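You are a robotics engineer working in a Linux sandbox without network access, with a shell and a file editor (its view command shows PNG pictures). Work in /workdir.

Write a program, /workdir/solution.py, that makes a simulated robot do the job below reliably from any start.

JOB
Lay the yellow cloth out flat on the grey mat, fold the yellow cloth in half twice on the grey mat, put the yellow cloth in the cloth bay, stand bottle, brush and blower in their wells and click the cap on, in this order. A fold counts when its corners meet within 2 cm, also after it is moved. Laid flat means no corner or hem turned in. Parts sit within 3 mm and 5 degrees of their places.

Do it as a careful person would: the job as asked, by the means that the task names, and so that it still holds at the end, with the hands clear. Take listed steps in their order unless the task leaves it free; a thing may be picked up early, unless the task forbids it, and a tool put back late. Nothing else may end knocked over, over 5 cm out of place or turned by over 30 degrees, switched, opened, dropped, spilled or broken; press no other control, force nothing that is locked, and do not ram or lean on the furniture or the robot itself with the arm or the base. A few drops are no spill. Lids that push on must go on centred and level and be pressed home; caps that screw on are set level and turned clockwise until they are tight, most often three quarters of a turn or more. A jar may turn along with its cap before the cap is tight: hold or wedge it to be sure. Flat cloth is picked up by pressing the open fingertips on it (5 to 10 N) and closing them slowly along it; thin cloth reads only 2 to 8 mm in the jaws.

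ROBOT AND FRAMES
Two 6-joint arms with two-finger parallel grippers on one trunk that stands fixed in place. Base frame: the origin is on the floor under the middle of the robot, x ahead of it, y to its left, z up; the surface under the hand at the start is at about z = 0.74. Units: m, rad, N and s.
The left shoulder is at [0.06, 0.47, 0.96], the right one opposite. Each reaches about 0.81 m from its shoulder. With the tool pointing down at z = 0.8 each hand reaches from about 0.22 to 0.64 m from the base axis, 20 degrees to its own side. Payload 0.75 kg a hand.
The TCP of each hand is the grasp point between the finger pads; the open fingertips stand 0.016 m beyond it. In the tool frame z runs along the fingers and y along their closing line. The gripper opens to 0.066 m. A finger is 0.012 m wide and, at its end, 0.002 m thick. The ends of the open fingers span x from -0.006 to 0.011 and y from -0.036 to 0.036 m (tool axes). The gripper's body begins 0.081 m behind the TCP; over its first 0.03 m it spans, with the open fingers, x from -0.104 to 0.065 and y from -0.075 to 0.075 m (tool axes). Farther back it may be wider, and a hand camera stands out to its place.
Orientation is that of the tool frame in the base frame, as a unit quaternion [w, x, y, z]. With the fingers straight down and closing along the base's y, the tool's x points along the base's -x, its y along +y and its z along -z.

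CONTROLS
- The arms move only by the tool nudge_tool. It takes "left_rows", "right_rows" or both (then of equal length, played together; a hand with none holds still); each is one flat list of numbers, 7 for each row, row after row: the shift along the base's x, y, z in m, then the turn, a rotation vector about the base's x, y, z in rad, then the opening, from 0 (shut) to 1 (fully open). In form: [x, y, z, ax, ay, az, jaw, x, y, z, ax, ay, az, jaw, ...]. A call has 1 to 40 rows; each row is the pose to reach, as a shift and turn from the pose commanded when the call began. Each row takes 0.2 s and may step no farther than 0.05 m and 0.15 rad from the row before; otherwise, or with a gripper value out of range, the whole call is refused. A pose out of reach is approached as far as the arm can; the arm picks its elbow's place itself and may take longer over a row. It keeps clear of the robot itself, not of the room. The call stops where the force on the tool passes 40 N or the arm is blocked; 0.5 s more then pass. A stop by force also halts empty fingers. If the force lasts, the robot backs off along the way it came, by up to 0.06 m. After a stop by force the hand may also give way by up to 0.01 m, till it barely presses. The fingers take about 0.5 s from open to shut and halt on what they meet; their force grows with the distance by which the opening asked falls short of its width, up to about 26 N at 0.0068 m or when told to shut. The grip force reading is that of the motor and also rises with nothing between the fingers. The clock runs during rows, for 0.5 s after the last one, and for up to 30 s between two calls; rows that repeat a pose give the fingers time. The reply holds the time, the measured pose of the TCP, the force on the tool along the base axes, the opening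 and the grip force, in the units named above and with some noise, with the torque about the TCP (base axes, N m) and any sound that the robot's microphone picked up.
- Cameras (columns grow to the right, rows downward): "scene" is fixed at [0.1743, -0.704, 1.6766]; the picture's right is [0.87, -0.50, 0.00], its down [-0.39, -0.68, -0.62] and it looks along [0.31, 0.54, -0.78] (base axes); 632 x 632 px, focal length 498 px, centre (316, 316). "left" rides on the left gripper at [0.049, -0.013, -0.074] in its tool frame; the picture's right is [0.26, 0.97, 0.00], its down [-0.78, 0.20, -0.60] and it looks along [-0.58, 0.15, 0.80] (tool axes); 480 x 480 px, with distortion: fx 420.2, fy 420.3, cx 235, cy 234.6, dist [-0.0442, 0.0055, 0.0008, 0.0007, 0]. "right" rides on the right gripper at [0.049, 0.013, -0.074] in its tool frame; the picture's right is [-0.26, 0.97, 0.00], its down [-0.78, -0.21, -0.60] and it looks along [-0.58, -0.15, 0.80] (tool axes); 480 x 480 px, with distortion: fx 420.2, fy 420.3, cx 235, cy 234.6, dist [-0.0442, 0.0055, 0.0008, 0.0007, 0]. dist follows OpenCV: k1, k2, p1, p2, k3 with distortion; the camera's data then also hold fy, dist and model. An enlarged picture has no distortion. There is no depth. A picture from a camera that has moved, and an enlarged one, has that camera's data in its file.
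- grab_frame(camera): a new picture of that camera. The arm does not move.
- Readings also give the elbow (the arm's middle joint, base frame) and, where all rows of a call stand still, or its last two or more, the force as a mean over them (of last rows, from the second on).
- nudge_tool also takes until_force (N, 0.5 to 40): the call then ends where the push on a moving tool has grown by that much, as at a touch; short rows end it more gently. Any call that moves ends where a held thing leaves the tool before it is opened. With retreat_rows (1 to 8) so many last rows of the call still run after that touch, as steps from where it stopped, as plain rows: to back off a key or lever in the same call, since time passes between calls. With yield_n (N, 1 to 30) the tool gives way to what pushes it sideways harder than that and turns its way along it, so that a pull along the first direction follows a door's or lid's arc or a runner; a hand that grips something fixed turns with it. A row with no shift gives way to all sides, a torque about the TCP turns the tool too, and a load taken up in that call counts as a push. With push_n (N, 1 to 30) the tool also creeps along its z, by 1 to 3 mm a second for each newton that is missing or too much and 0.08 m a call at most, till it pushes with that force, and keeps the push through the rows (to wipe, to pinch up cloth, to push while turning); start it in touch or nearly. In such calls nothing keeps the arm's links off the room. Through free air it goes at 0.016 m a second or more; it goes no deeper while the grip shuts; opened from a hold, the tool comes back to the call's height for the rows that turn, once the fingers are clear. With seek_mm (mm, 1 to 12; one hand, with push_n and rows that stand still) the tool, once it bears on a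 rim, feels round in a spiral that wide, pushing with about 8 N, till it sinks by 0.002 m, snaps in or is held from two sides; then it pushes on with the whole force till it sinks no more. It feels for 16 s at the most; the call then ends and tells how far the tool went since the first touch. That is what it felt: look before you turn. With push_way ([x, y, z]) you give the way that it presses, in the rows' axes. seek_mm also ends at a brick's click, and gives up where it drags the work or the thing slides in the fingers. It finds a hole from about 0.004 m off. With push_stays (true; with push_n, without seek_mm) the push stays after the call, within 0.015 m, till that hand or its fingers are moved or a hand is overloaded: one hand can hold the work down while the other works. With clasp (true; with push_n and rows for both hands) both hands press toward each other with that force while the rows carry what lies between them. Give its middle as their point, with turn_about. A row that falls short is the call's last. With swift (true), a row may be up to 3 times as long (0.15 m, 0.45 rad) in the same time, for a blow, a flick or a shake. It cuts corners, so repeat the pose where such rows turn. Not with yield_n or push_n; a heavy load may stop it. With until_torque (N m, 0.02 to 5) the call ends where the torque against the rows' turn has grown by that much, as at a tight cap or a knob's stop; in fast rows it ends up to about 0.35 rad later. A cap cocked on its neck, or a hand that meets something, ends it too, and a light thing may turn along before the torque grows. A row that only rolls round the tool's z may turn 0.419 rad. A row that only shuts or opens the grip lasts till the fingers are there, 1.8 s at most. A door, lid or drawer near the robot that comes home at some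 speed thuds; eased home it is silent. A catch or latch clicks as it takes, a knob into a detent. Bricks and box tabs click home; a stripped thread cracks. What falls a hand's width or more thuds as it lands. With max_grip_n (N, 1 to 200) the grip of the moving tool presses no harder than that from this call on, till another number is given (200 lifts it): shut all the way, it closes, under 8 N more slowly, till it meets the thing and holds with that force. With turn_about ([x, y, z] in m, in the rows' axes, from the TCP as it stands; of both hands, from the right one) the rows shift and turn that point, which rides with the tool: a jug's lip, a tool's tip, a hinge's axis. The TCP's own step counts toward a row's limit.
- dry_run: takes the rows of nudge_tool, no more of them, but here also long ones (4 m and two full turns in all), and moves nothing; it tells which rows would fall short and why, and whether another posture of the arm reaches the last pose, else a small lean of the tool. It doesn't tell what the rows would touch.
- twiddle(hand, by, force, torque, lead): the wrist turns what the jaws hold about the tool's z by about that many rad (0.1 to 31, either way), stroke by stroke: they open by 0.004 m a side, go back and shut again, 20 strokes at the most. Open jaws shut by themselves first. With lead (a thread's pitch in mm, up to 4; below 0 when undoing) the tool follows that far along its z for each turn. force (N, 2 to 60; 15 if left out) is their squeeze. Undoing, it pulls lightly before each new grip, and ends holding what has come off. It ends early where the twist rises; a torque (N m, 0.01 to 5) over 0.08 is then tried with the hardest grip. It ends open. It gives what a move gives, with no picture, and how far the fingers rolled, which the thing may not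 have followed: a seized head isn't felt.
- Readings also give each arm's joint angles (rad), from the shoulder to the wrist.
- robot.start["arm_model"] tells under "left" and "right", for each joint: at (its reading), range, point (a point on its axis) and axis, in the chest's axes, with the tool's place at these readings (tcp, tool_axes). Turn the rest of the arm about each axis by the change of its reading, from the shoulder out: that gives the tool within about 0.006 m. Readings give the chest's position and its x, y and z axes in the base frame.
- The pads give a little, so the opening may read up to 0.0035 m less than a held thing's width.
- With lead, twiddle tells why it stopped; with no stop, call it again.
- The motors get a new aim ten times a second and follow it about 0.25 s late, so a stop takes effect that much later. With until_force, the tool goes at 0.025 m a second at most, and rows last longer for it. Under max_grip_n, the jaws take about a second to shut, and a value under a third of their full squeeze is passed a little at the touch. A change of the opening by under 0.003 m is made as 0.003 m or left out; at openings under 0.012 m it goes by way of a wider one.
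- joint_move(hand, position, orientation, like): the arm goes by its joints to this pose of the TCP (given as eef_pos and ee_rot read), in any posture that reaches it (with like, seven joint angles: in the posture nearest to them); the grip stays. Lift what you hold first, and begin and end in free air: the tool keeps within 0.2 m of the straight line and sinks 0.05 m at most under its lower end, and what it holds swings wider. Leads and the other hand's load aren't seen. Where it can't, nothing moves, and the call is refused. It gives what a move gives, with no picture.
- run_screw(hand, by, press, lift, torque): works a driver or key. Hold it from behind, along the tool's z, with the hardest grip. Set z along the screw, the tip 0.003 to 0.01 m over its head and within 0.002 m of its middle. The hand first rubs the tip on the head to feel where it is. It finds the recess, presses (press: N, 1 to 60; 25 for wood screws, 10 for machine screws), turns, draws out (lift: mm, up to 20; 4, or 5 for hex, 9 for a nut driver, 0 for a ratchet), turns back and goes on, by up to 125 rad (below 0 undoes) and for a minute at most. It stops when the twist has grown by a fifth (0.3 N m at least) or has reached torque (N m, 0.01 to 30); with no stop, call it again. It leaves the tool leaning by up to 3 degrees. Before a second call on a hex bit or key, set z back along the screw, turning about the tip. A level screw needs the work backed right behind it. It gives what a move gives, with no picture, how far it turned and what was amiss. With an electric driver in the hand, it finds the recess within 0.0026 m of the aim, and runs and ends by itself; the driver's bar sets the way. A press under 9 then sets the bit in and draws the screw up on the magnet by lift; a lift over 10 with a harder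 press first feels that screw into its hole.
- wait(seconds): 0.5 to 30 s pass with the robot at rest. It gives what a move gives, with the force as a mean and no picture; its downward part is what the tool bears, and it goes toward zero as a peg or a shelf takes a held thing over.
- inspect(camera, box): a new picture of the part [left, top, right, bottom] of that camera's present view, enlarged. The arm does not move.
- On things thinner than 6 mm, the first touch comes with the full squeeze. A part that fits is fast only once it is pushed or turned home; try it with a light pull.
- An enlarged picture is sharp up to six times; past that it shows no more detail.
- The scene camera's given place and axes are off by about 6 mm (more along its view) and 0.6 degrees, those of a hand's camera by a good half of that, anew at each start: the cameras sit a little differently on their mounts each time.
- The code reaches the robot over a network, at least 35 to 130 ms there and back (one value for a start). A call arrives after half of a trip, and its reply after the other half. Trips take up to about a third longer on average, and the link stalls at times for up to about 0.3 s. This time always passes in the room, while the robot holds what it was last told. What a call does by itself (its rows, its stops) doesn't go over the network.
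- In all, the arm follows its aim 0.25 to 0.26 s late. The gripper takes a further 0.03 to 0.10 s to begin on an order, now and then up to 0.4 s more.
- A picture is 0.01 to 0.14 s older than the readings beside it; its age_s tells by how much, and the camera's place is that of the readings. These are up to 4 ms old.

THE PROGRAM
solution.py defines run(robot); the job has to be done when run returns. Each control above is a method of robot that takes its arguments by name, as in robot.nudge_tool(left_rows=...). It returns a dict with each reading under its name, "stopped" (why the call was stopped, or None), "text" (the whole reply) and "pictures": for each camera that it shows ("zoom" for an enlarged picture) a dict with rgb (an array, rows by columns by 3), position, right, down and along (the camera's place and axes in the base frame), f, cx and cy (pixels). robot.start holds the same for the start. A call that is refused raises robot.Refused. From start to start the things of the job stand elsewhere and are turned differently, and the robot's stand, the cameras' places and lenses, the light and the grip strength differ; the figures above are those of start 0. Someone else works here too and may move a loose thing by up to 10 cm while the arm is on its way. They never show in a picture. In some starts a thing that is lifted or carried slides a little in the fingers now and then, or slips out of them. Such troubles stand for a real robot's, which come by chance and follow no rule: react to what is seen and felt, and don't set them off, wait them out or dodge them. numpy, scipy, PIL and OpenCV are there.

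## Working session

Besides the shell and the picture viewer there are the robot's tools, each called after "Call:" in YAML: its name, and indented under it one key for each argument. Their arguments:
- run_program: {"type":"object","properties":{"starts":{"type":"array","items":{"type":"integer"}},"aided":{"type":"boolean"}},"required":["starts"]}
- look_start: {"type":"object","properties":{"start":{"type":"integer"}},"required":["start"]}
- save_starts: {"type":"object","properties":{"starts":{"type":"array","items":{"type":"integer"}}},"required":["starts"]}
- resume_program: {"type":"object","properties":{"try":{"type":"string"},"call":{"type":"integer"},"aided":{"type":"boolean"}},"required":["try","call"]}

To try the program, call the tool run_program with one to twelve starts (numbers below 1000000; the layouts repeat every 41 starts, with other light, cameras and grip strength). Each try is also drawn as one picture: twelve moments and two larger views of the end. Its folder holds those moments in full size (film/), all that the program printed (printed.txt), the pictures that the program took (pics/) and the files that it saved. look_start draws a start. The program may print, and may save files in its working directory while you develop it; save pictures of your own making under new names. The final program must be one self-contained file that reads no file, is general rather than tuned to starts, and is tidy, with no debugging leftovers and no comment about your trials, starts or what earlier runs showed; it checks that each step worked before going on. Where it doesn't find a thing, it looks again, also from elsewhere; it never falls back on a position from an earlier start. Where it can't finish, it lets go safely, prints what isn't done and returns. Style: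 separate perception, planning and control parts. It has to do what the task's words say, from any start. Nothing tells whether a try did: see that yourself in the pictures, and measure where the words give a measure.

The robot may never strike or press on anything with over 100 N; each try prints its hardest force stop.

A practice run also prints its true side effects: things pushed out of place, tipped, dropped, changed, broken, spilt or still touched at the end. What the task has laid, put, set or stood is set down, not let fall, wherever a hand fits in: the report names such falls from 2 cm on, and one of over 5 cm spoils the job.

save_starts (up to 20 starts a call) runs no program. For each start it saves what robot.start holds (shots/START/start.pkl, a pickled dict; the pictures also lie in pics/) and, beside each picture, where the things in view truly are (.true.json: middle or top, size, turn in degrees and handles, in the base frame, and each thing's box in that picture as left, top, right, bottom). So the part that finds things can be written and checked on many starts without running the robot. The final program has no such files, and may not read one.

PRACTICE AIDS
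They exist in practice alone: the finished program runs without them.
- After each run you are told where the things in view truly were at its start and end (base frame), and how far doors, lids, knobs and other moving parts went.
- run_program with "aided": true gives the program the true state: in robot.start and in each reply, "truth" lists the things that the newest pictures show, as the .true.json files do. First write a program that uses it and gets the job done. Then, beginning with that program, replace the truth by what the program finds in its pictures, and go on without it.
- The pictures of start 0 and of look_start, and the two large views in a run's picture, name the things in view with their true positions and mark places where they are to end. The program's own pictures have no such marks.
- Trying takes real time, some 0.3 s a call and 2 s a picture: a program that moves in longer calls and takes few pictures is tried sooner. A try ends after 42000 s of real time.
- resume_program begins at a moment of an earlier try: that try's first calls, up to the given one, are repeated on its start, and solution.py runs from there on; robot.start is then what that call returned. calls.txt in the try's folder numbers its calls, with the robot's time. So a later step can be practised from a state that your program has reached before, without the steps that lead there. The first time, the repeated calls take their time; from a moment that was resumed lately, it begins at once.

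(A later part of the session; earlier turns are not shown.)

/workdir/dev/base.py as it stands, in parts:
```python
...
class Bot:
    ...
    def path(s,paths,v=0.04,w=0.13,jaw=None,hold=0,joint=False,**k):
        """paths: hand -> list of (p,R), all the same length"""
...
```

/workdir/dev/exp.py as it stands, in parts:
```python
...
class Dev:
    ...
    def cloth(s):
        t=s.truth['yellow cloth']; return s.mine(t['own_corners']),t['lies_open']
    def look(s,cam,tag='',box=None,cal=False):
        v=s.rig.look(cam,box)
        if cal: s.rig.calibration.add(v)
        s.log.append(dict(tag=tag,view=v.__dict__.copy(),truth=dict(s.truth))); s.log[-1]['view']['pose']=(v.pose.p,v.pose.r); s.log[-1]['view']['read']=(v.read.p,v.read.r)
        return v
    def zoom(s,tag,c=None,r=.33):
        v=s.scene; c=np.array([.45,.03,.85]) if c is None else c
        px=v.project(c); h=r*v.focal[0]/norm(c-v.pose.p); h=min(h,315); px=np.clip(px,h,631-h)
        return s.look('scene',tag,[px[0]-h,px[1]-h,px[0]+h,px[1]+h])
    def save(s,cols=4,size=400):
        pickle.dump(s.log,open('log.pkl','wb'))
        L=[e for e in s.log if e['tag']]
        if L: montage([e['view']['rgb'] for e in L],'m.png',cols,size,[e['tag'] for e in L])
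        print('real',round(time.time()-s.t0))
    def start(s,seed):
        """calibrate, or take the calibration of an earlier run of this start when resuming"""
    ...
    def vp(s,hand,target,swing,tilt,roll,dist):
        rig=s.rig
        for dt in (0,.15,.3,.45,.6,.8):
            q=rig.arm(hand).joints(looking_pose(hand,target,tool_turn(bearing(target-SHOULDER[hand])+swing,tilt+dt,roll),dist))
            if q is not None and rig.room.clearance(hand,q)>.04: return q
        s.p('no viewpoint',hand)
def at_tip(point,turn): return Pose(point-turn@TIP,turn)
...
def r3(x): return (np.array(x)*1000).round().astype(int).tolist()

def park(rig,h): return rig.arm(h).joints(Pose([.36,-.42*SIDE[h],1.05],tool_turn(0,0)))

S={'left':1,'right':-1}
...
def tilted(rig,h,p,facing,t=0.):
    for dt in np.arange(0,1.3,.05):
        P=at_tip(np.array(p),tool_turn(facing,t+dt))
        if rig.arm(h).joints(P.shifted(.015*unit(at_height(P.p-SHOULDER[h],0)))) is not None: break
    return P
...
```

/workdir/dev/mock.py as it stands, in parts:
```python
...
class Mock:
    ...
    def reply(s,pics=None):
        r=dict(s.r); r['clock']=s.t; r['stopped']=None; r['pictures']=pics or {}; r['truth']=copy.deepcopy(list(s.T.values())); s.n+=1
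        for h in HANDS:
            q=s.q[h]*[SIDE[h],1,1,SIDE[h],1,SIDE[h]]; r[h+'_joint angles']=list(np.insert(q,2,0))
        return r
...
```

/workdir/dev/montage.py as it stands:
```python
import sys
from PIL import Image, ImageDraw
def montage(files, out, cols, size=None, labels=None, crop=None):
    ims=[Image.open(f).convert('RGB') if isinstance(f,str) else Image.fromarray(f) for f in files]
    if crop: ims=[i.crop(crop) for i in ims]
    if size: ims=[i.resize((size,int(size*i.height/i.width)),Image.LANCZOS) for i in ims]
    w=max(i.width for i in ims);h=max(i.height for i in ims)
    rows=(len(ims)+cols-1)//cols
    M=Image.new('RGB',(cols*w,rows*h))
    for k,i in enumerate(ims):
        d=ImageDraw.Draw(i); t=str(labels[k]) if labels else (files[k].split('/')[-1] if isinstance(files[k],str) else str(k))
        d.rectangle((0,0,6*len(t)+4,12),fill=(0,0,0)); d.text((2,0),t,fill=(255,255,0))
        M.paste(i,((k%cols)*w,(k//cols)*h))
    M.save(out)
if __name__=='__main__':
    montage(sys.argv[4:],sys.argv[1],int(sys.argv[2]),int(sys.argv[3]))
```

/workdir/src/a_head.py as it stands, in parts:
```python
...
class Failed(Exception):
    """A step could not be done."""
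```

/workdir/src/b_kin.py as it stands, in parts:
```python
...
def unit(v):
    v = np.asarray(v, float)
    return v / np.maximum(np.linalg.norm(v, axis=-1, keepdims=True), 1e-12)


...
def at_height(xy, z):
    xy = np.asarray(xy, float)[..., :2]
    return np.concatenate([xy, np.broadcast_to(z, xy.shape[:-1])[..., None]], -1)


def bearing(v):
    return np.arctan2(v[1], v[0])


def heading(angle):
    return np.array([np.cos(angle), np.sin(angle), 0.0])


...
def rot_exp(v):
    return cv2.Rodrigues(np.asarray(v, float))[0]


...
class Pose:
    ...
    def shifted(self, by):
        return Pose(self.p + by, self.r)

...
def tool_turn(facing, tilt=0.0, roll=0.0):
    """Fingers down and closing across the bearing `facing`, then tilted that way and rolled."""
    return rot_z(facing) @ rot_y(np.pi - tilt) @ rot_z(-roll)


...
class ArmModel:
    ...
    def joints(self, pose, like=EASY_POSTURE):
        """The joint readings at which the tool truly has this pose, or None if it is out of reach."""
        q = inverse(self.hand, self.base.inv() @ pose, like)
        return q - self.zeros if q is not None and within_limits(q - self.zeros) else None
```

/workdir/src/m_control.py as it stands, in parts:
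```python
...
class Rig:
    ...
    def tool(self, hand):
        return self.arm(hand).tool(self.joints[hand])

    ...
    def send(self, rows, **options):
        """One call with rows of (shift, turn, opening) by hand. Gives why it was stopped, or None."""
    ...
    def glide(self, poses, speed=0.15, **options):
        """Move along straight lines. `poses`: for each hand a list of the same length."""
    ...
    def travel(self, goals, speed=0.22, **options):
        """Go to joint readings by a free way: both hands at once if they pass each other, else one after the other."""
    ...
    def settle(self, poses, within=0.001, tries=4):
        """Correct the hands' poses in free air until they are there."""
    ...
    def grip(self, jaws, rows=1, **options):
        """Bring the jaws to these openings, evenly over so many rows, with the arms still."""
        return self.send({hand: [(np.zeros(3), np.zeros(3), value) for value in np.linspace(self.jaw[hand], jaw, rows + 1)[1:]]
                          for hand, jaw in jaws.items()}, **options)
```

```bash
cd /workdir; cat src/k_plan.py src/m_control.py
```

```text
# ======================================================================================================
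# Planning: the room and paths through it
# ======================================================================================================
def box_distance(points, box, top):
    x0, x1, y0, y1 = box
    beyond = np.column_stack([np.maximum(x0 - points[:, 0], points[:, 0] - x1),
                              np.maximum(y0 - points[:, 1], points[:, 1] - y1), points[:, 2] - top])
    return norm(np.maximum(beyond, 0)) + np.minimum(beyond.max(1), 0)


def finger_points(opening):
    """Points on the edges of both fingers, in the tool frame."""
    tip = np.array([[-0.001, 0, 0.0155], [0.010, 0, 0.0155], [0.010, 0.003, 0.0155], [-0.001, 0.003, 0.0155]])
    root = np.array([[-0.022, 0.005, -0.046], [0.022, 0.005, -0.046], [0.022, 0.027, -0.046], [-0.022, 0.027, -0.046]])
    edges = np.linspace(tip, root, 7)
    points = np.vstack([edges.reshape(-1, 3), (edges[:, 2] + edges[:, 3]) / 2]) + [0, opening / 2, 0]
    return np.vstack([points, points * [1, -1, 1]])


class Room:
    """What the arms must keep clear of: the table, the platform, the case, the leaflet and the loose parts."""
    LEAFLET_FOOT, LEAFLET_LEAN, LEAFLET_TOP = MAT_HALF - 0.035, 0.35, TABLE + 0.27

    def __init__(self, calibration):
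        self.calibration = calibration
        self.parts = {}

    def distance(self, points, skip=()):
        """How far points are from all but the table."""
        in_case, on_mat = self.calibration.case.inv()(points), self.calibration.mat.inv()(points)
        height = points[:, 2] - TABLE
        before_leaflet = (self.LEAFLET_FOOT - on_mat[:, 0]) * np.cos(self.LEAFLET_LEAN) + height * np.sin(self.LEAFLET_LEAN)
        gaps = [np.maximum(before_leaflet, np.maximum(points[:, 2] - self.LEAFLET_TOP, np.abs(on_mat[:, 1]) - 0.3))]
        if "case" not in skip:
            gaps += [box_distance(in_case, CASE_BOX, CASE_TOP), box_distance(in_case, BOARD_BOX, BOARD_TOP)]
        gaps += [part.distance(points) for name, part in self.parts.items() if name not in skip]
        return np.min(gaps, 0)

    def clearance(self, hand, q, opening=JAW_SPAN, skip=(), load=None):
        """The arm's least gap to the room; its fingers may touch the table. `load`: balls in the tool frame."""
        arm = self.calibration.arm[hand]
        tool = arm.tool(q)
        centres, radii = (column[FINGER_BALLS:-10] for column in robot_balls(arm, q))
        gaps = [np.minimum(self.distance(centres, skip), centres[:, 2] - TABLE) - radii,
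                box_distance(centres, (-1, PLATFORM_FRONT - 0.03, -1, 1), PLATFORM_TOP) - radii,
                self.distance(tool(finger_points(opening)), skip)]
        if load is not None:
            gaps.append(self.distance(tool(load[:, :3]), skip) - load[:, 3])
        return min(gap.min() for gap in gaps)

    def arms_apart(self, joints):
        (a, a_radii), (b, b_radii) = (robot_balls(self.calibration.arm[hand], joints[hand]) for hand in HANDS)
        return (norm(a[:, None] - b[None]) - a_radii[:, None] - b_radii[None]).min()


def straight_path(arm, q, poses, counts=None):
    """Joint readings that take the tool from q along straight lines through the poses, or None."""
    path, last = [q], arm.tool(q)
    for k, pose in enumerate(poses):
        count = counts[k] if counts else steps_between(last, pose)
        for t in np.arange(1, count + 1) / count:
            q = arm.joints(last.towards(pose, t), path[-1])
            if q is None or np.abs(q - path[-1]).max() > 0.6:
                return None
            path.append(q)
        last = pose


def steps_between(a, b):
    shift, turn = a.gap(b)
    return int(max(shift / 0.015, turn / 0.06)) + 1


def joint_path(q, goal):
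    return np.linspace(q, goal, int(np.abs(goal - q).max() / 0.04) + 2)


def stretch_paths(paths):
    """Resample the hands' paths to one length."""
    count = max(len(path) for path in paths.values())
    return {hand: resample(path, np.linspace(0, len(path) - 1, count)) for hand, path in paths.items()}


def resample(path, places):
    return np.column_stack([np.interp(places, np.arange(len(path)), column) for column in np.transpose(path)])


def free_paths(room, hand, q, goal, opening, load=None):
    """Paths from q to the goal's joints that keep clear of the room, the shortest first."""
    arm = room.calibration.arm[hand]
    ends = [room.clearance(hand, end, opening, load=load) for end in (q, goal)]
    low = min(arm.tool(end).p[2] for end in (q, goal))
    for height in (0.0, 0.87, 0.93, 1.0, 1.07, 1.14):
        legs = []
        for end in (q, goal):
            pose = arm.tool(end)
            inward = unit(at_height(SHOULDER[hand] - pose.p, 0)) * max(0, height - pose.p[2])
            options = (straight_path(arm, end, [Pose(at_height(pose.p + share * inward, max(pose.p[2], height)), pose.r)])
                       for share in (0, 0.3, 0.7))
            legs.append(next((leg for leg in options if leg is not None), None))
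        if legs[0] is None or legs[1] is None:
            continue
        across = joint_path(legs[0][-1], legs[1][-1])
        tight = [(legs[0], min(ends[0], 0.02) - 0.004), (across, min(*ends, 0.035) - 0.003),
                 (legs[1], min(ends[1], 0.02) - 0.004)]
        if (all(room.clearance(hand, step, opening, load=load) >= margin for leg, margin in tight for step in leg)
                and all(arm.tool(step).p[2] >= max(min(low, 0.9) - 0.01, 0.83) for step in across)):
            yield np.vstack([legs[0], across[1:], legs[1][-2::-1]])


def looking_pose(hand, target, turn, distance):
    """The tool pose with this turn whose camera has the target in the free middle of its picture."""
    mount = CAMERA_MOUNT[hand]
    sight = turn @ mount.r @ unit([-0.03 * SIDE[hand], -0.14, 1])
    return Pose(target - distance * sight - turn @ mount.p, turn)
# ======================================================================================================
# Control: moving the arms and taking pictures
# ======================================================================================================
class Rig:
    """The robot. It follows paths of joint readings, with each joint's aim led by its sag and friction."""
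    ROW_TIME, ROW_SHIFT, ROW_TURN, CALL_ROWS = 0.2, 0.048, 0.145, 40

    def __init__(self, robot):
        self.robot = robot
        self.calibration = self.room = None
        self.slack = {hand: np.zeros(6) for hand in HANDS}  # where each aim lies within its joint's friction, -1 to 1
        self.press = {hand: np.zeros(6) for hand in HANDS}  # how far each aim lies beyond that, against a touch
        self.load = {hand: None for hand in HANDS}
        self.read(robot.start)
        self.jaw = {hand: float(np.clip(self.opening[hand] / JAW_SPAN, 0, 1)) for hand in HANDS}

    def read(self, reply):
        self.reply = reply
        self.joints = {hand: np.array(reply[hand + "_joint angles"])[[0, 1, 3, 4, 5, 6]]
                       * [SIDE[hand], 1, 1, SIDE[hand], 1, SIDE[hand]] for hand in HANDS}
        self.opening = {hand: reply[hand + "_opening"] for hand in HANDS}
        self.force = {hand: np.array(reply.get(hand + "_mean force", reply[hand + "_wrist_force"])) for hand in HANDS}

    def arm(self, hand):
        return self.calibration.arm[hand] if self.calibration else ArmModel(hand, np.zeros(18))

    def tool(self, hand):
        return self.arm(hand).tool(self.joints[hand])

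    def tip(self, hand):
        return self.tool(hand)(TIP)

    def view(self, camera, picture):
        view = View(camera, picture, self.joints, self.opening)
        if self.calibration:
            view.pose = self.calibration.camera_pose(view)
        return view

    def look(self, camera, box=None):
        if box is None:
            reply = self.robot.grab_frame(camera=camera)
        else:
            reply = self.robot.inspect(camera=camera, box=[int(round(edge)) for edge in box])
        return self.view(camera, next(iter(reply["pictures"].values())))

    def wait(self, seconds):
        self.read(self.robot.wait(seconds=seconds))

    def aim(self, hand, q):
        sag, friction = servo_lead(hand, q)
        return q + sag + 0.9 * friction * self.slack[hand]

    def timed(self, paths, speed):
        """The paths at one point a row, eased in and out."""
        costs = []
        for hand, path in paths.items():
            poses = [forward(hand, q) for q in path]
            gaps = np.array([a.gap(b) for a, b in zip(poses, poses[1:])])
            costs += [gaps[:, 0] / speed, gaps[:, 1] / min(0.65, 8 * speed), np.abs(np.diff(path, axis=0)).max(1) / 0.9]
        clock = np.r_[0, np.cumsum(np.max(costs, 0) / self.ROW_TIME + 1e-6)]
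        ramp = 2.5 if speed > 0.06 else 1.0
        for count in range(1, 2000):
            pace = np.minimum(1, np.minimum(np.arange(count) + 1, count - np.arange(count)) / ramp)
            if pace.sum() >= clock[-1]:
                break
        places = np.interp(np.cumsum(pace) / pace.sum() * clock[-1], clock, np.arange(len(clock)))
        return {hand: resample(path, places) for hand, path in paths.items()}

    def play(self, tracks, jaws=None, **options):
        """Send the hands through joint readings, one a row. `jaws`: an opening for each row, by hand."""
        count = len(next(iter(tracks.values())))
        aims = {}
        for hand, track in tracks.items():
            last = self.joints[hand]
            aims[hand] = [np.r_[self.aim(hand, last) + self.press[hand], self.jaw[hand]]]
            for q, jaw in zip(track, (jaws or {}).get(hand, [self.jaw[hand]] * count)):
                self.slack[hand] = np.clip(self.slack[hand] + (q - last) / 0.0012, -1, 1)
                aims[hand].append(np.r_[self.aim(hand, q), jaw])
                last = q
            self.press[hand] = np.zeros(6)
        places = [0.0]
        for k in range(count):
            gaps = np.array([forward(hand, rows[k]).gap(forward(hand, rows[k + 1])) for hand, rows in aims.items()])
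            pieces = int((gaps / [self.ROW_SHIFT, self.ROW_TURN]).max()) + 1
            places += list(k + np.arange(1, pieces + 1) / pieces)
        aims = {hand: resample(rows, places) for hand, rows in aims.items()}
        for first in range(0, len(places) - 1, self.CALL_ROWS):
            rows = {}
            for hand, part in aims.items():
                origin = forward(hand, part[first])
                rows[hand] = [(pose.p - origin.p, rot_log(pose.r @ origin.r.T), row[6])
                              for row in part[first + 1:first + 1 + self.CALL_ROWS] for pose in [forward(hand, row)]]
            if self.send(rows, **options):
                break
        return self.reply["stopped"]

    def send(self, rows, **options):
        """One call with rows of (shift, turn, opening) by hand. Gives why it was stopped, or None."""
        flat = {hand + "_rows": [float(v) for shift, turn, jaw in part for v in (*shift, *turn, np.clip(jaw, 0, 1))]
                for hand, part in rows.items()}
        self.read(self.robot.nudge_tool(**flat, **options))
        for hand, part in rows.items():
            self.jaw[hand] = float(part[-1][2])
        return self.reply["stopped"]

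    def follow(self, paths, speed=0.2, hold=0, jaws=None, **options):
        """Follow paths together; `jaws` are openings taken up on the way."""
        tracks = {hand: np.vstack([track] + [track[-1]] * hold) for hand, track in self.timed(stretch_paths(paths), speed).items()}
        rows = {hand: [jaw] * len(tracks[hand]) for hand, jaw in (jaws or {}).items()}
        return self.play(tracks, rows, **options)

    def glide(self, poses, speed=0.15, **options):
        """Move along straight lines. `poses`: for each hand a list of the same length."""
        last, counts = {hand: self.tool(hand) for hand in poses}, []
        for stage in zip(*poses.values()):
            counts.append(max(steps_between(last[hand], pose) for hand, pose in zip(poses, stage)))
            last = dict(zip(poses, stage))
        paths = {hand: straight_path(self.arm(hand), self.joints[hand], way, counts) for hand, way in poses.items()}
        if any(path is None for path in paths.values()):
            raise Failed("a pose is out of reach")
        return self.follow(paths, speed, **options)

    def travel(self, goals, speed=0.22, **options):
        """Go to joint readings by a free way: both hands at once if they pass each other, else one after the other."""
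        paths = {}
        for hand, goal in goals.items():
            paths[hand] = next(free_paths(self.room, hand, self.joints[hand], goal, self.opening[hand], self.load[hand]), None)
            if paths[hand] is None:
                raise Failed(f"the {hand} arm has no free way")
        for groups in ([list(goals)], [[hand] for hand in goals], [[hand] for hand in reversed(goals)]):
            joints, stages, gap = dict(self.joints), [], np.inf
            for group in groups:
                stages.append(stretch_paths({hand: paths[hand] for hand in group}))
                for step in zip(*stages[-1].values()):
                    joints.update(zip(group, step))
                    gap = min(gap, self.room.arms_apart(joints))
            if gap >= min(0.02, self.room.arms_apart(self.joints) - 0.003, self.room.arms_apart(joints) - 0.003):
                for stage in stages:
                    jaws = {hand: jaw for hand, jaw in options.get("jaws", {}).items() if hand in stage}
                    if self.follow(stage, speed, **{**options, "jaws": jaws}):
                        raise Failed("an arm was stopped on its way: " + self.reply["stopped"])
                return
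        raise Failed("the arms are in each other's way")

    def settle(self, poses, within=0.001, tries=4):
        """Correct the hands' poses in free air until they are there."""
        for _ in range(tries):
            goals = {hand: self.arm(hand).joints(pose, self.joints[hand]) for hand, pose in poses.items()
                     if np.dot(self.tool(hand).gap(pose), [1, 0.06]) > within}
            goals = {hand: np.array([q, q]) for hand, q in goals.items() if q is not None}
            if not goals:
                break
            self.play(goals)

    def grip(self, jaws, rows=1, **options):
        """Bring the jaws to these openings, evenly over so many rows, with the arms still."""
        return self.send({hand: [(np.zeros(3), np.zeros(3), value) for value in np.linspace(self.jaw[hand], jaw, rows + 1)[1:]]
                          for hand, jaw in jaws.items()}, **options)
```

```bash
cd /workdir; cat dev/lib.py dev/exp.py dev/mock.py solution.py
```

```text
import os,glob,pickle,sys,json
os.environ.setdefault('OMP_NUM_THREADS','1'); os.environ.setdefault('OPENBLAS_NUM_THREADS','1')
for _f in sorted(glob.glob('/workdir/src/*.py')): exec(compile(open(_f).read(),_f,'exec'))
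np.set_printoptions(precision=4,suppress=True,linewidth=170)
from montage import montage
def rd_joints(r):
    return {h:np.array(r[h+'_joint angles'])[[0,1,3,4,5,6]]*[SIDE[h],1,1,SIDE[h],1,SIDE[h]] for h in HANDS}
def mkview(cam,pic,r): return View(cam,pic,rd_joints(r),{h:r[h+'_opening'] for h in HANDS})
def shot(i):
    s=pickle.load(open(f'/workdir/shots/{i}/start.pkl','rb')); T={}
    for c in ['scene','left','right']:
        for x in json.load(open(f'/workdir/shots/{i}/pics/000_{c}.true.json'))['things']: T[x['name']]=x
    return {c:mkview(c,s['pictures'][c],s) for c in s['pictures']},T
SHOTS=list(range(46))+[82,83,1000,2001]
"""helpers for experiments"""
import sys,time; sys.path.insert(0,'/workdir/dev')
from lib import *
from PIL import Image
class Dev:
    def __init__(s,robot,state=None):
        s.robot=robot; s.rig=Rig(robot); s.log=[]; s.t0=time.time(); s.f=open('log.txt','w'); s.truth={}
        s.note(robot.start); s.robot_start=robot.start
        for n in ('nudge_tool','wait','grab_frame','inspect'):
            def wrapf(f):
                def g(**k):
                    r=f(**k); s.note(r); return r
                return g
            try: setattr(robot,n,wrapf(getattr(robot,n)))
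            except Exception as e: print('cannot wrap',e)
    def note(s,r):
        for t in r.get('truth') or []: s.truth[t['name']]=t
        if r.get('stopped'): s.p('STOP',r['stopped'])
    def p(s,*a):
        print('[%.0f]'%s.rig.reply.get('clock',0),*a)
    def mine(s,p):
        c=s.rig.calibration; return c.case(np.array(p)-np.r_[s.bay,0])
    def cloth(s):
        t=s.truth['yellow cloth']; return s.mine(t['own_corners']),t['lies_open']
    def look(s,cam,tag='',box=None,cal=False):
        v=s.rig.look(cam,box)
        if cal: s.rig.calibration.add(v)
        s.log.append(dict(tag=tag,view=v.__dict__.copy(),truth=dict(s.truth))); s.log[-1]['view']['pose']=(v.pose.p,v.pose.r); s.log[-1]['view']['read']=(v.read.p,v.read.r)
        return v
    def zoom(s,tag,c=None,r=.33):
        v=s.scene; c=np.array([.45,.03,.85]) if c is None else c
        px=v.project(c); h=r*v.focal[0]/norm(c-v.pose.p); h=min(h,315); px=np.clip(px,h,631-h)
        return s.look('scene',tag,[px[0]-h,px[1]-h,px[0]+h,px[1]+h])
    def save(s,cols=4,size=400):
        pickle.dump(s.log,open('log.pkl','wb'))
        L=[e for e in s.log if e['tag']]
        if L: montage([e['view']['rgb'] for e in L],'m.png',cols,size,[e['tag'] for e in L])
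        print('real',round(time.time()-s.t0))
    def start(s,seed):
        """calibrate, or take the calibration of an earlier run of this start when resuming"""
        rig=s.rig; robot=s.robot; fn=f'/workdir/dev/cal_{seed}.pkl' if not os.environ.get('MOCK') else '/tmp/cal.pkl'
        if 'scene' in robot.start.get('pictures',{}) and robot.start.get('clock',1)==0:
            V={c:rig.view(c,p) for c,p in robot.start['pictures'].items()}
            cal=rig.calibration=Calibration(*find_fixtures(list(V.values()),{h:rig.arm(h) for h in HANDS})); rig.room=Room(cal)
            cal.add(V['scene']); s.scene=V['scene']; s.bay=np.array(s.truth['cloth bay']['top'][:2])
            for h in HANDS: cal.add_fingers(V[h]); cal.add(V[h])
            for R,L in [((-.05,0,0,-.5,0,.42),(0,.12,0,-.3,0,.42)),((-.1,.15,.5,-.1,.3,.36),(.0,.1,.5,.2,-.5,.33)),((0,0,-.7,0,-.3,.3),(-.05,.1,-.5,.1,.6,.3))]:
                g={'right':s.vp('right',cal.case([R[0],R[1],TABLE]),*R[2:]),'left':s.vp('left',cal.mat([L[0],L[1],TABLE]),*L[2:])}
                g={h:q for h,q in g.items() if q is not None}
                rig.travel(g,hold=1)
                for h in g: s.look(h,'',cal=True)
            s.p('doubt',[round(cal.doubt(h,cal.mat([0,.1*-SIDE[h],.78]))*1000,1) for h in HANDS])
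            pickle.dump((cal.rough,cal.errors,cal.covariance,s.bay,robot.start['pictures']['scene'],robot.start['pictures']['scene']['position']),open(fn,'wb'))
        else:
            rough,err,cov,s.bay,pic,_=pickle.load(open(fn,'rb'))
            cal=rig.calibration=Calibration(rough[:3],rough[3:]); cal.adopt(err); cal.covariance=cov; rig.room=Room(cal); s.scene=rig.view('scene',pic)
            for h in HANDS:
                if robot.start[h+'_grasp_force']>5: rig.jaw[h]=0.
    def vp(s,hand,target,swing,tilt,roll,dist):
        rig=s.rig
        for dt in (0,.15,.3,.45,.6,.8):
            q=rig.arm(hand).joints(looking_pose(hand,target,tool_turn(bearing(target-SHOULDER[hand])+swing,tilt+dt,roll),dist))
            if q is not None and rig.room.clearance(hand,q)>.04: return q
        s.p('no viewpoint',hand)
def at_tip(point,turn): return Pose(point-turn@TIP,turn)
def seed_of():
    return int(os.getcwd().split('start')[-1].split('_')[0]) if 'start' in os.getcwd() else 0
def pinch_turn(rig,h,g,closing,slop=(0,.2,-.2,.4,-.4,.6,-.6,.8,-.8)):
    b=bearing(g-SHOULDER[h]); best=None
    for s in slop:
        for side in (1,-1):
            f=closing+side*np.pi/2+s
            for t in (0,.2,.35,.5,.65,.8,-.2,-.4):
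                R=tool_turn(f,t); qs=[rig.arm(h).joints(at_tip(g+z*UP+.01*heading(b),R)) for z in (0,.08)]
                if any(q is None for q in qs) or rig.room.clearance(h,qs[0],.04)<.008: continue
                c=abs(s)*2+abs(t-.1)+.5*abs(wrap(f-b))
                if best is None or c<best[0]: best=(c,R,f,t,s)
    return best
def pinch(d,h,g,R,jaw=.6,n=6,look=False,rows=8):
    rig=d.rig
    rig.travel({h:rig.arm(h).joints(at_tip(g+.07*UP,R))},jaws={h:jaw})
    rig.settle({h:at_tip(g+.06*UP,R)},.002)
    rig.glide({h:[at_tip(g+.004*UP,R)]},.08,hold=1); d.p('low',(rig.tip(h)-g)*1000,rig.force[h])
    rig.grip({h:jaw},6,push_n=n,push_way=[0,0,-1]); d.p('push',(rig.tip(h)-g)*1000,rig.force[h])
    if look: d.look(h,'pressed')
    rig.grip({h:0},rows,push_n=n,push_way=[0,0,-1]); d.p('shut',(rig.tip(h)-g)*1000,rig.force[h],rig.opening[h],rig.reply[h+'_grasp_force'])
    if look: d.look(h,'shut')
def turn_for(rig,h,g,facing,slop=(0,.2,-.2,.4,-.4,.6,-.6,.8,-.8,1.1,-1.1)):
    b=bearing(g-SHOULDER[h]); best=None
    for s in slop:
        for t in (0,.2,.35,.5,.65,.8,-.2,-.4,-.6):
            R=tool_turn(facing+s,t); qs=[rig.arm(h).joints(at_tip(g+z*UP+.01*heading(b),R)) for z in (0,.08)]
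            if any(q is None for q in qs) or rig.room.clearance(h,qs[0],.04)<.008: continue
            c=abs(s)*2+abs(t-.1)
            if best is None or c<best[0]: best=(c,R,round(facing+s,2),t,s)
    return best
def pinch2(d,G,jaw=.6,n=6,look=False,rows=8):
    rig=d.rig
    rig.travel({h:rig.arm(h).joints(at_tip(g+.06*UP,R)) for h,(g,R) in G.items()},jaws={h:jaw for h in G})
    rig.glide({h:[at_tip(g+.003*UP,R)] for h,(g,R) in G.items()},.08)
    rig.grip({h:jaw for h in G},3,push_n=n,push_way=[0,0,-1]); d.p('push',[((rig.tip(h)-g)*1000).round() for h,(g,R) in G.items()],[rig.force[h][2] for h in G])
    if look: [d.look(h,'pressed') for h in G]
    rig.send({h:[(np.array([0,0,1e-4*(k%2)]),np.zeros(3),max(0,jaw*(1-(k+1)/rows))) for k in range(rows+2)] for h in G}); d.p('shut',[(rig.opening[h],rig.reply[h+'_grasp_force'],rig.force[h][2]) for h in G])
    if look: [d.look(h,'shut') for h in G]
def wend(rig,h,poses):
    """joint-space path through poses"""
    path=[rig.joints[h]]
    for P in poses:
        q=rig.arm(h).joints(P,path[-1]); assert q is not None,(h,P.p)
        path+=list(np.linspace(path[-1],q,13)[1:])
def r3(x): return (np.array(x)*1000).round().astype(int).tolist()

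def park(rig,h): return rig.arm(h).joints(Pose([.36,-.42*SIDE[h],1.05],tool_turn(0,0)))

S={'left':1,'right':-1}
def holdp(rig,h,p,facing,t=.3):
    for dt in (0,.1,.2,.3,.45,.6,.8,1):
        P=at_tip(np.array(p),tool_turn(facing,t+dt))
        if rig.arm(h).joints(P.shifted(np.array([.01,-.01*S[h],0]))) is not None: break
    return P
def gap(rig): return norm(rig.tip('left')-rig.tip('right'))
def in_tool(d,h,k): return r3(d.rig.tool(h).inv()(d.cloth()[0][k])-TIP)
def lay_curve(n=8,p=1.45):
    t=np.linspace(0,np.pi/2,n); return np.c_[np.sin(t)**(2/p),np.abs(np.cos(t))**(2/p)]
def tilted(rig,h,p,facing,t=0.):
    for dt in np.arange(0,1.3,.05):
        P=at_tip(np.array(p),tool_turn(facing,t+dt))
        if rig.arm(h).joints(P.shifted(.015*unit(at_height(P.p-SHOULDER[h],0)))) is not None: break
    return P
def lean(R,direction,angle):
    """lean the tool so that its fingers point towards a level direction"""
    return rot_exp(angle*np.cross(unit(direction),UP))@R
def pinch3(d,G,jaw,n=6,look=False,rows=4):
    rig=d.rig
    rig.travel({h:rig.arm(h).joints(at_tip(g+.05*UP,R)) for h,(g,R) in G.items()},jaws={h:jaw for h in G})
    rig.glide({h:[at_tip(g+.018*UP,R)] for h,(g,R) in G.items()},.08)
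    rig.settle({h:at_tip(g+.014*UP,R) for h,(g,R) in G.items()},.002,2)
    rig.glide({h:[at_tip(g+.002*UP,R)] for h,(g,R) in G.items()},.05)
    rig.grip({h:jaw for h in G},3,push_n=n,push_way=[0,0,-1]); d.p('push',[r3(rig.tip(h)-g) for h,(g,R) in G.items()],[float(rig.force[h][2]) for h in G])
    if look: [d.look(h,'pressed') for h in G]
    rig.send({h:[(np.array([0,0,1e-4*(k%2)]),np.zeros(3),max(0,jaw*(1-(k+1)/rows))) for k in range(rows+2)] for h in G}); d.p('shut',[(rig.opening[h],rig.reply[h+'_grasp_force']) for h in G])
    if look: [d.look(h,'shut') for h in G]
"""kinematic stand-in for the robot: python mock.py START [file]"""
import sys,os,copy,runpy; sys.path.insert(0,'/workdir/dev')
from lib import *
class Mock:
    class Refused(Exception): pass
    def __init__(s,seed):
        s.start=pickle.load(open(f'/workdir/shots/{seed}/start.pkl','rb')); V,s.T=shot(seed)
        s.start['truth']=list(s.T.values()); s.r={k:v for k,v in s.start.items() if k!='pictures'}
        s.q=rd_joints(s.start); s.held={}; s.t=0; s.n=0
        for h in HANDS: s.r[h+'_opening']=.066
    def reply(s,pics=None):
        r=dict(s.r); r['clock']=s.t; r['stopped']=None; r['pictures']=pics or {}; r['truth']=copy.deepcopy(list(s.T.values())); s.n+=1
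        for h in HANDS:
            q=s.q[h]*[SIDE[h],1,1,SIDE[h],1,SIDE[h]]; r[h+'_joint angles']=list(np.insert(q,2,0))
        return r
    def nudge_tool(s,**k):
        n=0
        for h in HANDS:
            if h+'_rows' not in k: continue
            rows=np.array(k[h+'_rows']).reshape(-1,7); assert 1<=len(rows)<=40; assert n in (0,len(rows)); n=len(rows)
            P0=forward(h,s.q[h]); last=P0
            for row in rows:
                P=Pose(P0.p+row[:3],rot_exp(row[3:6])@P0.r); g=last.gap(P); assert g[0]<=.0505 and g[1]<=.151,('row too long',g); last=P
                q=inverse(h,P,s.q[h])
                if q is not None: s.q[h]=q
                else: print('mock: out of reach',h,P.p)
            C=s.T['yellow cloth']['own_corners']; tip=forward(h,s.q[h])(TIP)
            if rows[-1,6]<.02 and h not in s.held: s.held[h]=int(norm(np.array(C)-tip).argmin())
            if rows[-1,6]>.1: s.held.pop(h,None)
            if h in s.held: C[s.held[h]]=list(tip)
            s.r[h+'_opening']=max(.066*rows[-1,6],.003)
        s.t+=n*.2+.5
        return s.reply()
    def wait(s,seconds): s.t+=seconds; return s.reply()
    def grab_frame(s,camera):
        p=dict(s.start['pictures'][camera]); 
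        if camera!='scene':
            P=forward(camera,s.q[camera])@CAMERA_MOUNT[camera]; p.update(position=P.p,right=P.r[:,0],down=P.r[:,1],along=P.r[:,2],rgb=p['rgb']*0+90)
        return s.reply({camera:p})
    def inspect(s,camera,box): return Mock.grab_frame(s,camera)
if __name__=='__main__':
    import traceback
    for seed in sys.argv[1].split(','):
        d=f'/tmp/mock_start{seed}'; os.makedirs(d,exist_ok=True); os.chdir(d); m=Mock(int(seed)); os.environ['MOCK']='1'
        print('== start',seed)
        try: runpy.run_path(sys.argv[2] if len(sys.argv)>2 else '/workdir/solution.py')['run'](m)
        except Exception: print([(f.filename.split("/")[-1],f.lineno) for f in traceback.extract_tb(sys.exc_info()[2])[1:]],repr(sys.exc_info()[1]))
        print('sim',round(m.t),'calls',m.n)
import sys; sys.path.insert(0,'/workdir/dev')
from exp import *
def run(robot):
    d=Dev(robot); rig=d.rig
    def rep(tag):
        d.zoom(tag,np.array([.42,-.1,.76]),.25); C,o=d.cloth(); d.p(tag,r3(C),o,rig.opening)
    try:
        d.start(2); cal=rig.calibration; d.look('left'); C,o=d.cloth(); K={'left':2,'right':1}; N={'left':3,'right':0}
        cen=C.mean(0); G={}; E={}
        for h in HANDS:
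            u=unit(at_height(C[K[h]]-cen,0)); g=at_height(C[K[h]]-.014*u,TABLE); f=bearing(u)-S[h]*np.pi/2; G[h]=(g,tilted(rig,h,g,f,.1).r)
            u2=unit(at_height(C[N[h]]-cen,0)); E[h]=(at_height(C[N[h]]-.008*u2,TABLE),f,-S[h]*np.pi/2,u2)
        pinch3(d,G,jaw=.54,look=True)
        P={h:[] for h in G}
        for t in np.linspace(0,1,11)[1:]:
            for h in G:
                e,f,df,u2=E[h]; p=G[h][0]+t*(e-G[h][0])+UP*(.006+.125*np.sin(np.pi*t)**.9)-[0,S[h]*.003*np.sin(np.pi*t),0]
                T=tilted(rig,h,p,f+df*t**2,.1*(1-t))
                if h=='right': T=at_tip(p,lean(T.r,-u2,.55*t*t))
                P[h].append(T)
        rig.glide({h:P[h][:5] for h in G},.12); [d.look(h,'mid') for h in G]; d.p([in_tool(d,h,K[h]) for h in G],rig.opening)
        rig.glide({h:P[h][5:] for h in G},.1); rig.settle({h:P[h][-1] for h in G},.002,2); rep('down'); d.p([r3(rig.tip(h)-E[h][0]) for h in G])
        rig.grip({h:.25 for h in G}); [d.look(h,'open') for h in G]
        rig.glide({h:[rig.tool(h).shifted(.025*E[h][3]+.004*UP),rig.tool(h).shifted(.03*E[h][3]+.06*UP)] for h in G},.08)
        rig.travel({h:d.vp(h,cen-[.07,0,0],0,-.3,0,.42) for h in G},jaws={h:1 for h in G}); [d.look(h,'fold1') for h in G]; C,o=d.cloth(); d.p(r3(C),o,'miss',r3(C[1]-C[0]),r3(C[2]-C[3]))
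    finally: d.save(4,380)
```

View /workdir/start0/pics/000_scene.png

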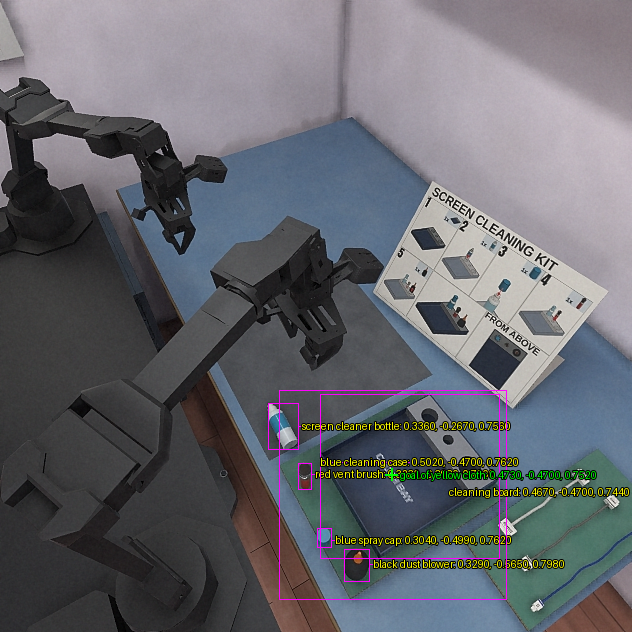

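```bash
cd /workdir; cat runs/014_start2/printed.txt | head -40; cat runs/014_start2/calls.txt | tail -20; cat shots/0/pics/000_scene.true.json | python -c "
import json,sys
d=json.load(sys.stdin)
for t in d['things']: print(json.dumps(t))
print([k for k in d])"
```

```text
[115] push [[4, -3, 6], [1, 2, 2]] [7.96, 7.77]
[122] shut [(0.002, 28.0), (0.0027, 24.7)]
[125] [[-7, -1, 3], [1, 1, 0]] {'left': 0.0016, 'right': 0.0027}
real 152
Traceback (most recent call last):
  File "solution.py", line 22, in run
    rig.glide({h:P[h][5:] for h in G},.1); rig.settle({h:P[h][-1] for h in G},.002,2); rep('down'); d.p([r3(rig.tip(h)-E[h][0]) for h in G])
    ~~~~~~~~~^^^^^^^^^^^^^^^^^^^^^^^^^^^^
  File "/workdir/src/m_control.py", line 120, in glide
    raise Failed("a pose is out of reach")
lib.Failed: a pose is out of reach
61 95.5 s grab_frame
62 96.9 s nudge_tool
63 99.9 s nudge_tool
64 102.8 s nudge_tool
65 102.9 s grab_frame
66 106.3 s nudge_tool
67 109.3 s nudge_tool
68 110.8 s nudge_tool
69 111.8 s nudge_tool
70 112.7 s nudge_tool
71 113.7 s nudge_tool
72 114.8 s nudge_tool
73 114.8 s grab_frame
74 114.9 s grab_frame
75 121.7 s nudge_tool
76 121.7 s grab_frame
77 121.8 s grab_frame
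78 124.7 s nudge_tool
79 124.7 s grab_frame
80 124.8 s grab_frame
{"name": "yellow cloth", "centre": [0.488, 0.143, 0.76], "corners": [[0.402, 0.215, 0.747], [0.524, 0.035, 0.741], [0.536, 0.032, 0.741], [0.519, 0.241, 0.741]], "top_z": 0.8, "own_corners": [[0.402, 0.215, 0.747], [0.42, 0.145, 0.741], [0.536, 0.032, 0.741], [0.519, 0.241, 0.741]], "lies_open": 0.21}
{"name": "cloth bay", "top": [0.473, -0.47, 0.752], "size": [0.196, 0.194], "yaw": -90.0}
{"name": "screen cleaner bottle", "centre": [0.336, -0.267, 0.756], "size": [0.032, 0.031, 0.102], "yaw": 178.0, "tilt": 90, "foot_top_z": [0.734, 0.778], "box": [268, 403, 298, 449]}
{"name": "red vent brush", "centre": [0.323, -0.398, 0.79], "size": [0.024, 0.023, 0.084], "yaw": -38.0, "tilt": 0, "foot_top_z": [0.748, 0.832], "box": [298, 463, 311, 489]}
{"name": "black dust blower", "centre": [0.329, -0.565, 0.798], "size": [0.04, 0.039, 0.1], "yaw": -90.0, "tilt": 0, "foot_top_z": [0.748, 0.848], "box": [344, 549, 369, 581]}
{"name": "blue spray cap", "centre": [0.304, -0.499, 0.762], "size": [0.024, 0.024, 0.028], "yaw": 94.0, "tilt": 0, "foot_top_z": [0.748, 0.776], "box": [317, 528, 331, 547]}
{"name": "cleaning board", "centre": [0.467, -0.47, 0.744], "size": [0.26, 0.34, 0.008], "yaw": -90.0, "tilt": 0, "foot_top_z": [0.74, 0.748], "box": [279, 390, 506, 599]}
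{"name": "blue cleaning case", "centre": [0.502, -0.47, 0.762], "size": [0.206, 0.262, 0.028], "yaw": -90.0, "tilt": 0, "foot_top_z": [0.748, 0.776], "box": [320, 394, 499, 558]}
['time_s', 'things']
```

View /workdir/runs/014_start2/m.png

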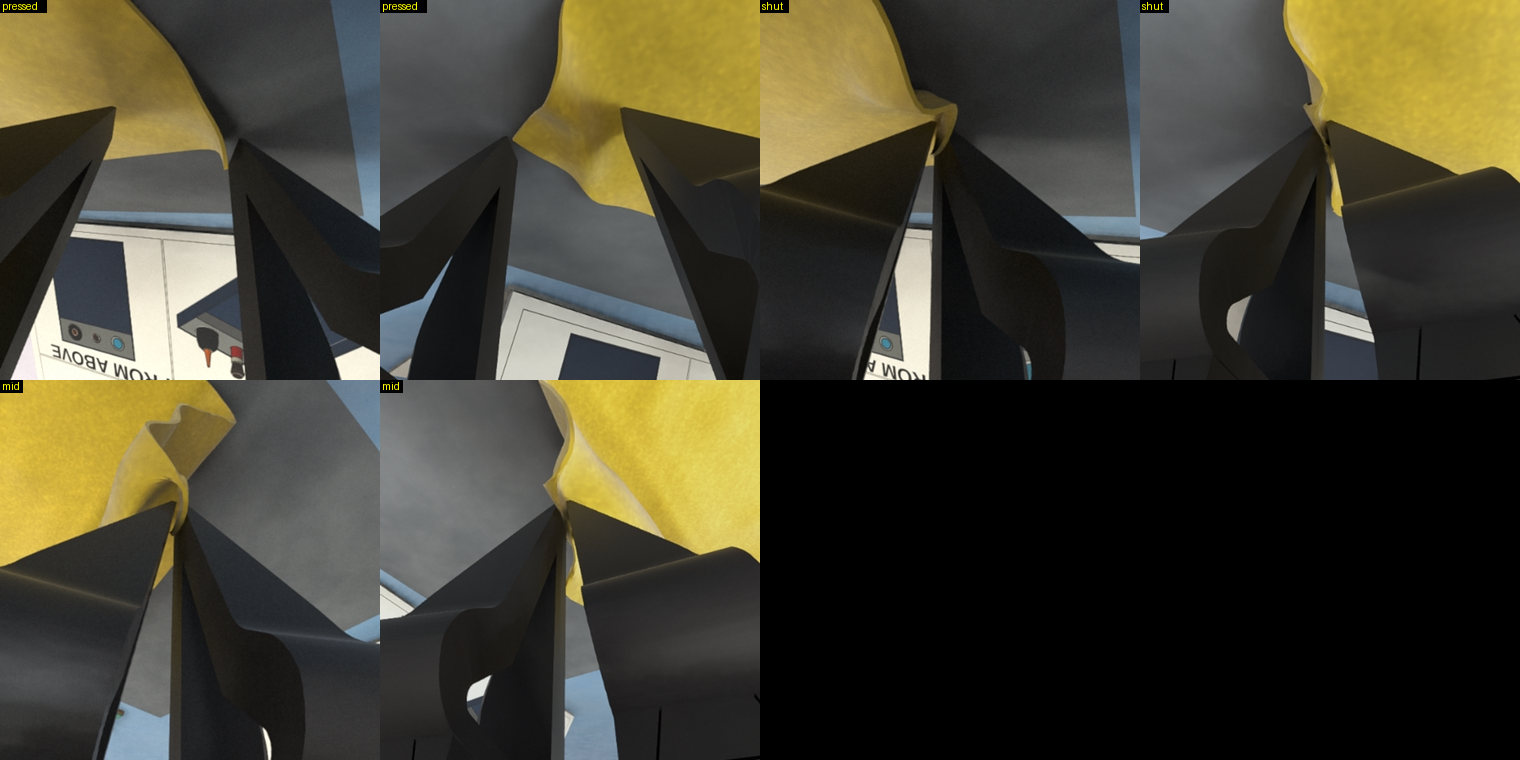

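```bash
cd /workdir; cat >> dev/exp.py <<'EOF'
def hold(rig,h,p,facing,ln=(0,0,0)):
    """tip at p; ln: level vector the fingers lean to (length = angle); leans more where reach needs it"""
    out=unit(at_height(np.array(p)-SHOULDER[h],0))
    for k in np.arange(0,1.3,.04):
        P=at_tip(np.array(p),rot_exp(np.cross(np.array(ln)+k*out,UP))@tool_turn(facing))
        if rig.arm(h).joints(P.shifted(.012*out)) is not None: return P
    raise Failed('no hold %s %s'%(h,p))
def pinch4(d,G,jaw,n=6,look=False,rows=4,shift=None):
    """shift: level move of each hand while closing"""
    rig=d.rig
    rig.travel({h:rig.arm(h).joints(at_tip(g+.05*UP,R)) for h,(g,R) in G.items()},jaws={h:jaw for h in G})
    rig.glide({h:[at_tip(g+.018*UP,R)] for h,(g,R) in G.items()},.08)
    rig.settle({h:at_tip(g+.014*UP,R) for h,(g,R) in G.items()},.002,2)
    rig.glide({h:[at_tip(g+.002*UP,R)] for h,(g,R) in G.items()},.05)
    rig.grip({h:jaw for h in G},3,push_n=n,push_way=[0,0,-1]); d.p('push',[r3(rig.tip(h)-g) for h,(g,R) in G.items()],[float(rig.force[h][2]) for h in G])
    if look: [d.look(h,'pressed') for h in G]
    sh={h:np.zeros(3) if shift is None else shift[h] for h in G}
    rig.send({h:[(np.array([0,0,1e-4*(k%2)])+sh[h]*min(1,(k+1)/rows),np.zeros(3),max(0,jaw*(1-(k+1)/rows))) for k in range(rows+2)] for h in G}); d.p('shut',[(rig.opening[h],rig.reply[h+'_grasp_force'],r3(rig.tip(h)-G[h][0])) for h in G])
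    if look: [d.look(h,'shut') for h in G]
EOF
cat > solution.py <<'EOF'
import sys; sys.path.insert(0,'/workdir/dev')
from exp import *
def run(robot):
    d=Dev(robot); rig=d.rig
    def rep(tag):
        d.zoom(tag,np.array([.42,-.2,.76]),.27); C,o=d.cloth(); d.p(tag,r3(C),o)
    try:
        d.start(2); cal=rig.calibration; d.look('left'); C,o=d.cloth(); K={'left':2,'right':1}; N={'left':3,'right':0}
        cen=C.mean(0); G={}; E={}
        for h in HANDS:
            u=unit(at_height(C[K[h]]-cen,0)); g=at_height(C[K[h]]-.011*u,TABLE); f=bearing(u)-S[h]*np.pi/2; G[h]=(g,tilted(rig,h,g,f,.1).r)
        pinch4(d,G,jaw=.45); rep('pinched'); C,o=d.cloth()
        P={h:[] for h in G}
        for h in HANDS:
            u=unit(at_height(C[K[h]]-cen,0)); f=bearing(u)-S[h]*np.pi/2
            u2=unit(at_height(C[N[h]]-cen,0)); e=at_height(C[N[h]]-.006*u2,TABLE); E[h]=(e,u2); g=rig.tip(h)
            for t in np.linspace(0,1,11)[1:]:
                p=g+t*(e-g)+UP*(.007*t+.125*np.sin(np.pi*t)**.9)
                P[h].append(hold(rig,h,p,f-S[h]*np.pi/2*t**1.5,.1*(1-t)*heading(f)))
        rig.glide(P,.12); rig.settle({h:P[h][-1] for h in G},.002,2); rep('down'); d.p([r3(rig.tip(h)-E[h][0]) for h in G]); [d.look(h,'down') for h in G]
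        rig.grip({h:.25 for h in G}); [d.look(h,'open') for h in G]
        rig.glide({h:[rig.tool(h).shifted(.015*E[h][1]+.012*UP),rig.tool(h).shifted(.02*E[h][1]+.06*UP)] for h in G},.08)
        rig.travel({h:d.vp(h,cen-[.07,-.08*S[h],0],0,-.3,0,.36) for h in G},jaws={h:1 for h in G}); [d.look(h,'fold1') for h in G]; C,o=d.cloth(); d.p(r3(C),o,'miss',r3(C[1]-C[0]),r3(C[2]-C[3]))
        # fold 2
        h='right'; rig.travel({'left':park(rig,'left')})
        A=at_height((C[2]+C[3])/2,TABLE); B=at_height((C[0]+C[1])/2,TABLE); ey=unit(A-B); ex=np.cross(ey,UP); f=bearing(ex)
        g=A+.07*ex-.012*ey; pinch4(d,{h:(g,tilted(rig,h,g,f,.1).r)},jaw=.5,look=True); rep('pinched2'); C,o=d.cloth(); B=at_height((C[0]+C[1])/2,TABLE)
        e=B+.07*ex+.006*ey; g=rig.tip(h)
        P=[hold(rig,h,g+t*(e-g)+UP*(.012*t+.12*np.sin(np.pi*t)**.9),f,.1*(1-t)*ex) for t in np.linspace(0,1,11)[1:]]
        rig.glide({h:P[:5]},.12); rep('mid2'); rig.glide({h:P[5:]},.1); rig.settle({h:P[-1]},.002,2); rep('down2')
        rig.grip({h:.25}); rig.glide({h:[rig.tool(h).shifted(-.015*ey+.012*UP),rig.tool(h).shifted(-.02*ey+.06*UP)]},.08)
        rig.travel({h:d.vp(h,B+.07*ex+.08*ey,0,-.3,0,.3)},jaws={h:1}); d.look(h,'fold2'); C,o=d.cloth(); d.p(r3(C),o,'miss',r3(C-C[0]))
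    finally: d.save(5,320)
EOF
cd dev; python mock.py 2 2>&1 | tail -5
```

```text
== start 2
[10] doubt [np.float64(16.0), np.float64(6.2)]
real 2
[('solution.py', 12), ('exp.py', 154), ('m_control.py', 127), ('k_plan.py', 92), ('k_plan.py', 42), ('b_kin.py', 166)] TypeError("unsupported operand type(s) for +: 'NoneType' and 'float'")
sim 10 calls 10
```

Call:
resume_program:
  try: "013_start2"
  call: 64
  aided: true

```text
start 2: the program ran to its end; ended at 164 s after 44 calls; force stops 0; side effects: none; picture: runs/015_start2/film.png
truly, at the start (base frame, m): yellow cloth middle [0.498, 0.123, 0.76], its own corners [[0.409, 0.2, 0.75], [0.433, 0.126, 0.741], [0.521, 0.012, 0.742], [0.519, 0.205, 0.752]], 24% lying open; cloth bay top [0.473, -0.47, 0.752], turned -90.0 degrees; screen cleaner bottle middle [0.323, -0.343, 0.799], turned 158.0 degrees; red vent brush middle [0.329, -0.498, 0.79], turned -90.0 degrees; black dust blower middle [0.329, -0.565, 0.798], turned -90.0 degrees; blue spray cap middle [0.329, -0.44, 0.762], turned -90.0 degrees; cleaning board middle [0.467, -0.47, 0.744], turned -90.0 degrees; blue cleaning case middle [0.502, -0.47, 0.762], turned -90.0 degrees; white lead plug middle [0.596, -0.643, 0.752], turned 0.0 degrees
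truly, at the end (base frame, m): yellow cloth middle [0.373, -0.077, 0.744], its own corners [[0.329, -0.243, 0.741], [0.395, -0.11, 0.751], [0.281, 0.073, 0.741], [0.31, 0.061, 0.741]], 49% lying open; grey mat top [0.485, -0.12, 0.74], turned -90.0 degrees; cloth bay top [0.473, -0.47, 0.752], turned -90.0 degrees; screen cleaner bottle middle [0.3, -0.405, 0.764], turned 160.0 degrees; red vent brush middle [0.329, -0.498, 0.79], turned -90.0 degrees; black dust blower middle [0.329, -0.565, 0.798], turned -90.0 degrees; blue spray cap middle [0.329, -0.44, 0.762], turned -90.0 degrees
[115] push [[3, -3, 5], [3, 0, 3]] [8.28, 7.49]
[117] shut [(0.0016, 33.6, [4, -5, 6]), (0.0023, 31.4, [4, 3, 2])]
[117] pinched [[326, -286, 741], [614, -240, 743], [604, 30, 751], [303, 28, 744]] 0.98
[124] down [[336, -286, 741], [331, -276, 749], [295, 11, 746], [312, 22, 741]] 0.48
[124] [[-3, -5, 9], [1, 4, 8]]
[134] [[332, -255, 741], [399, -120, 751], [285, 53, 744], [319, 49, 741]] 0.49 miss [68, 134, 10] [-34, 4, 3]
[146] push [[2, 2, 3]] [5.98]
[152] shut [(0.0, 8.9, [2, 4, 4])]
[152] pinched2 [[334, -241, 741], [399, -107, 751], [289, 79, 741], [318, 64, 741]] 0.48
[155] mid2 [[334, -241, 741], [399, -107, 751], [285, 75, 741], [314, 63, 741]] 0.49
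[159] down2 [[334, -241, 741], [399, -107, 751], [285, 75, 741], [314, 63, 741]] 0.49
[164] [[334, -241, 741], [399, -107, 751], [285, 75, 741], [314, 63, 741]] 0.49 miss [[0, 0, 0], [66, 133, 10], [-49, 316, 0], [-20, 304, 0]]
real 281
```

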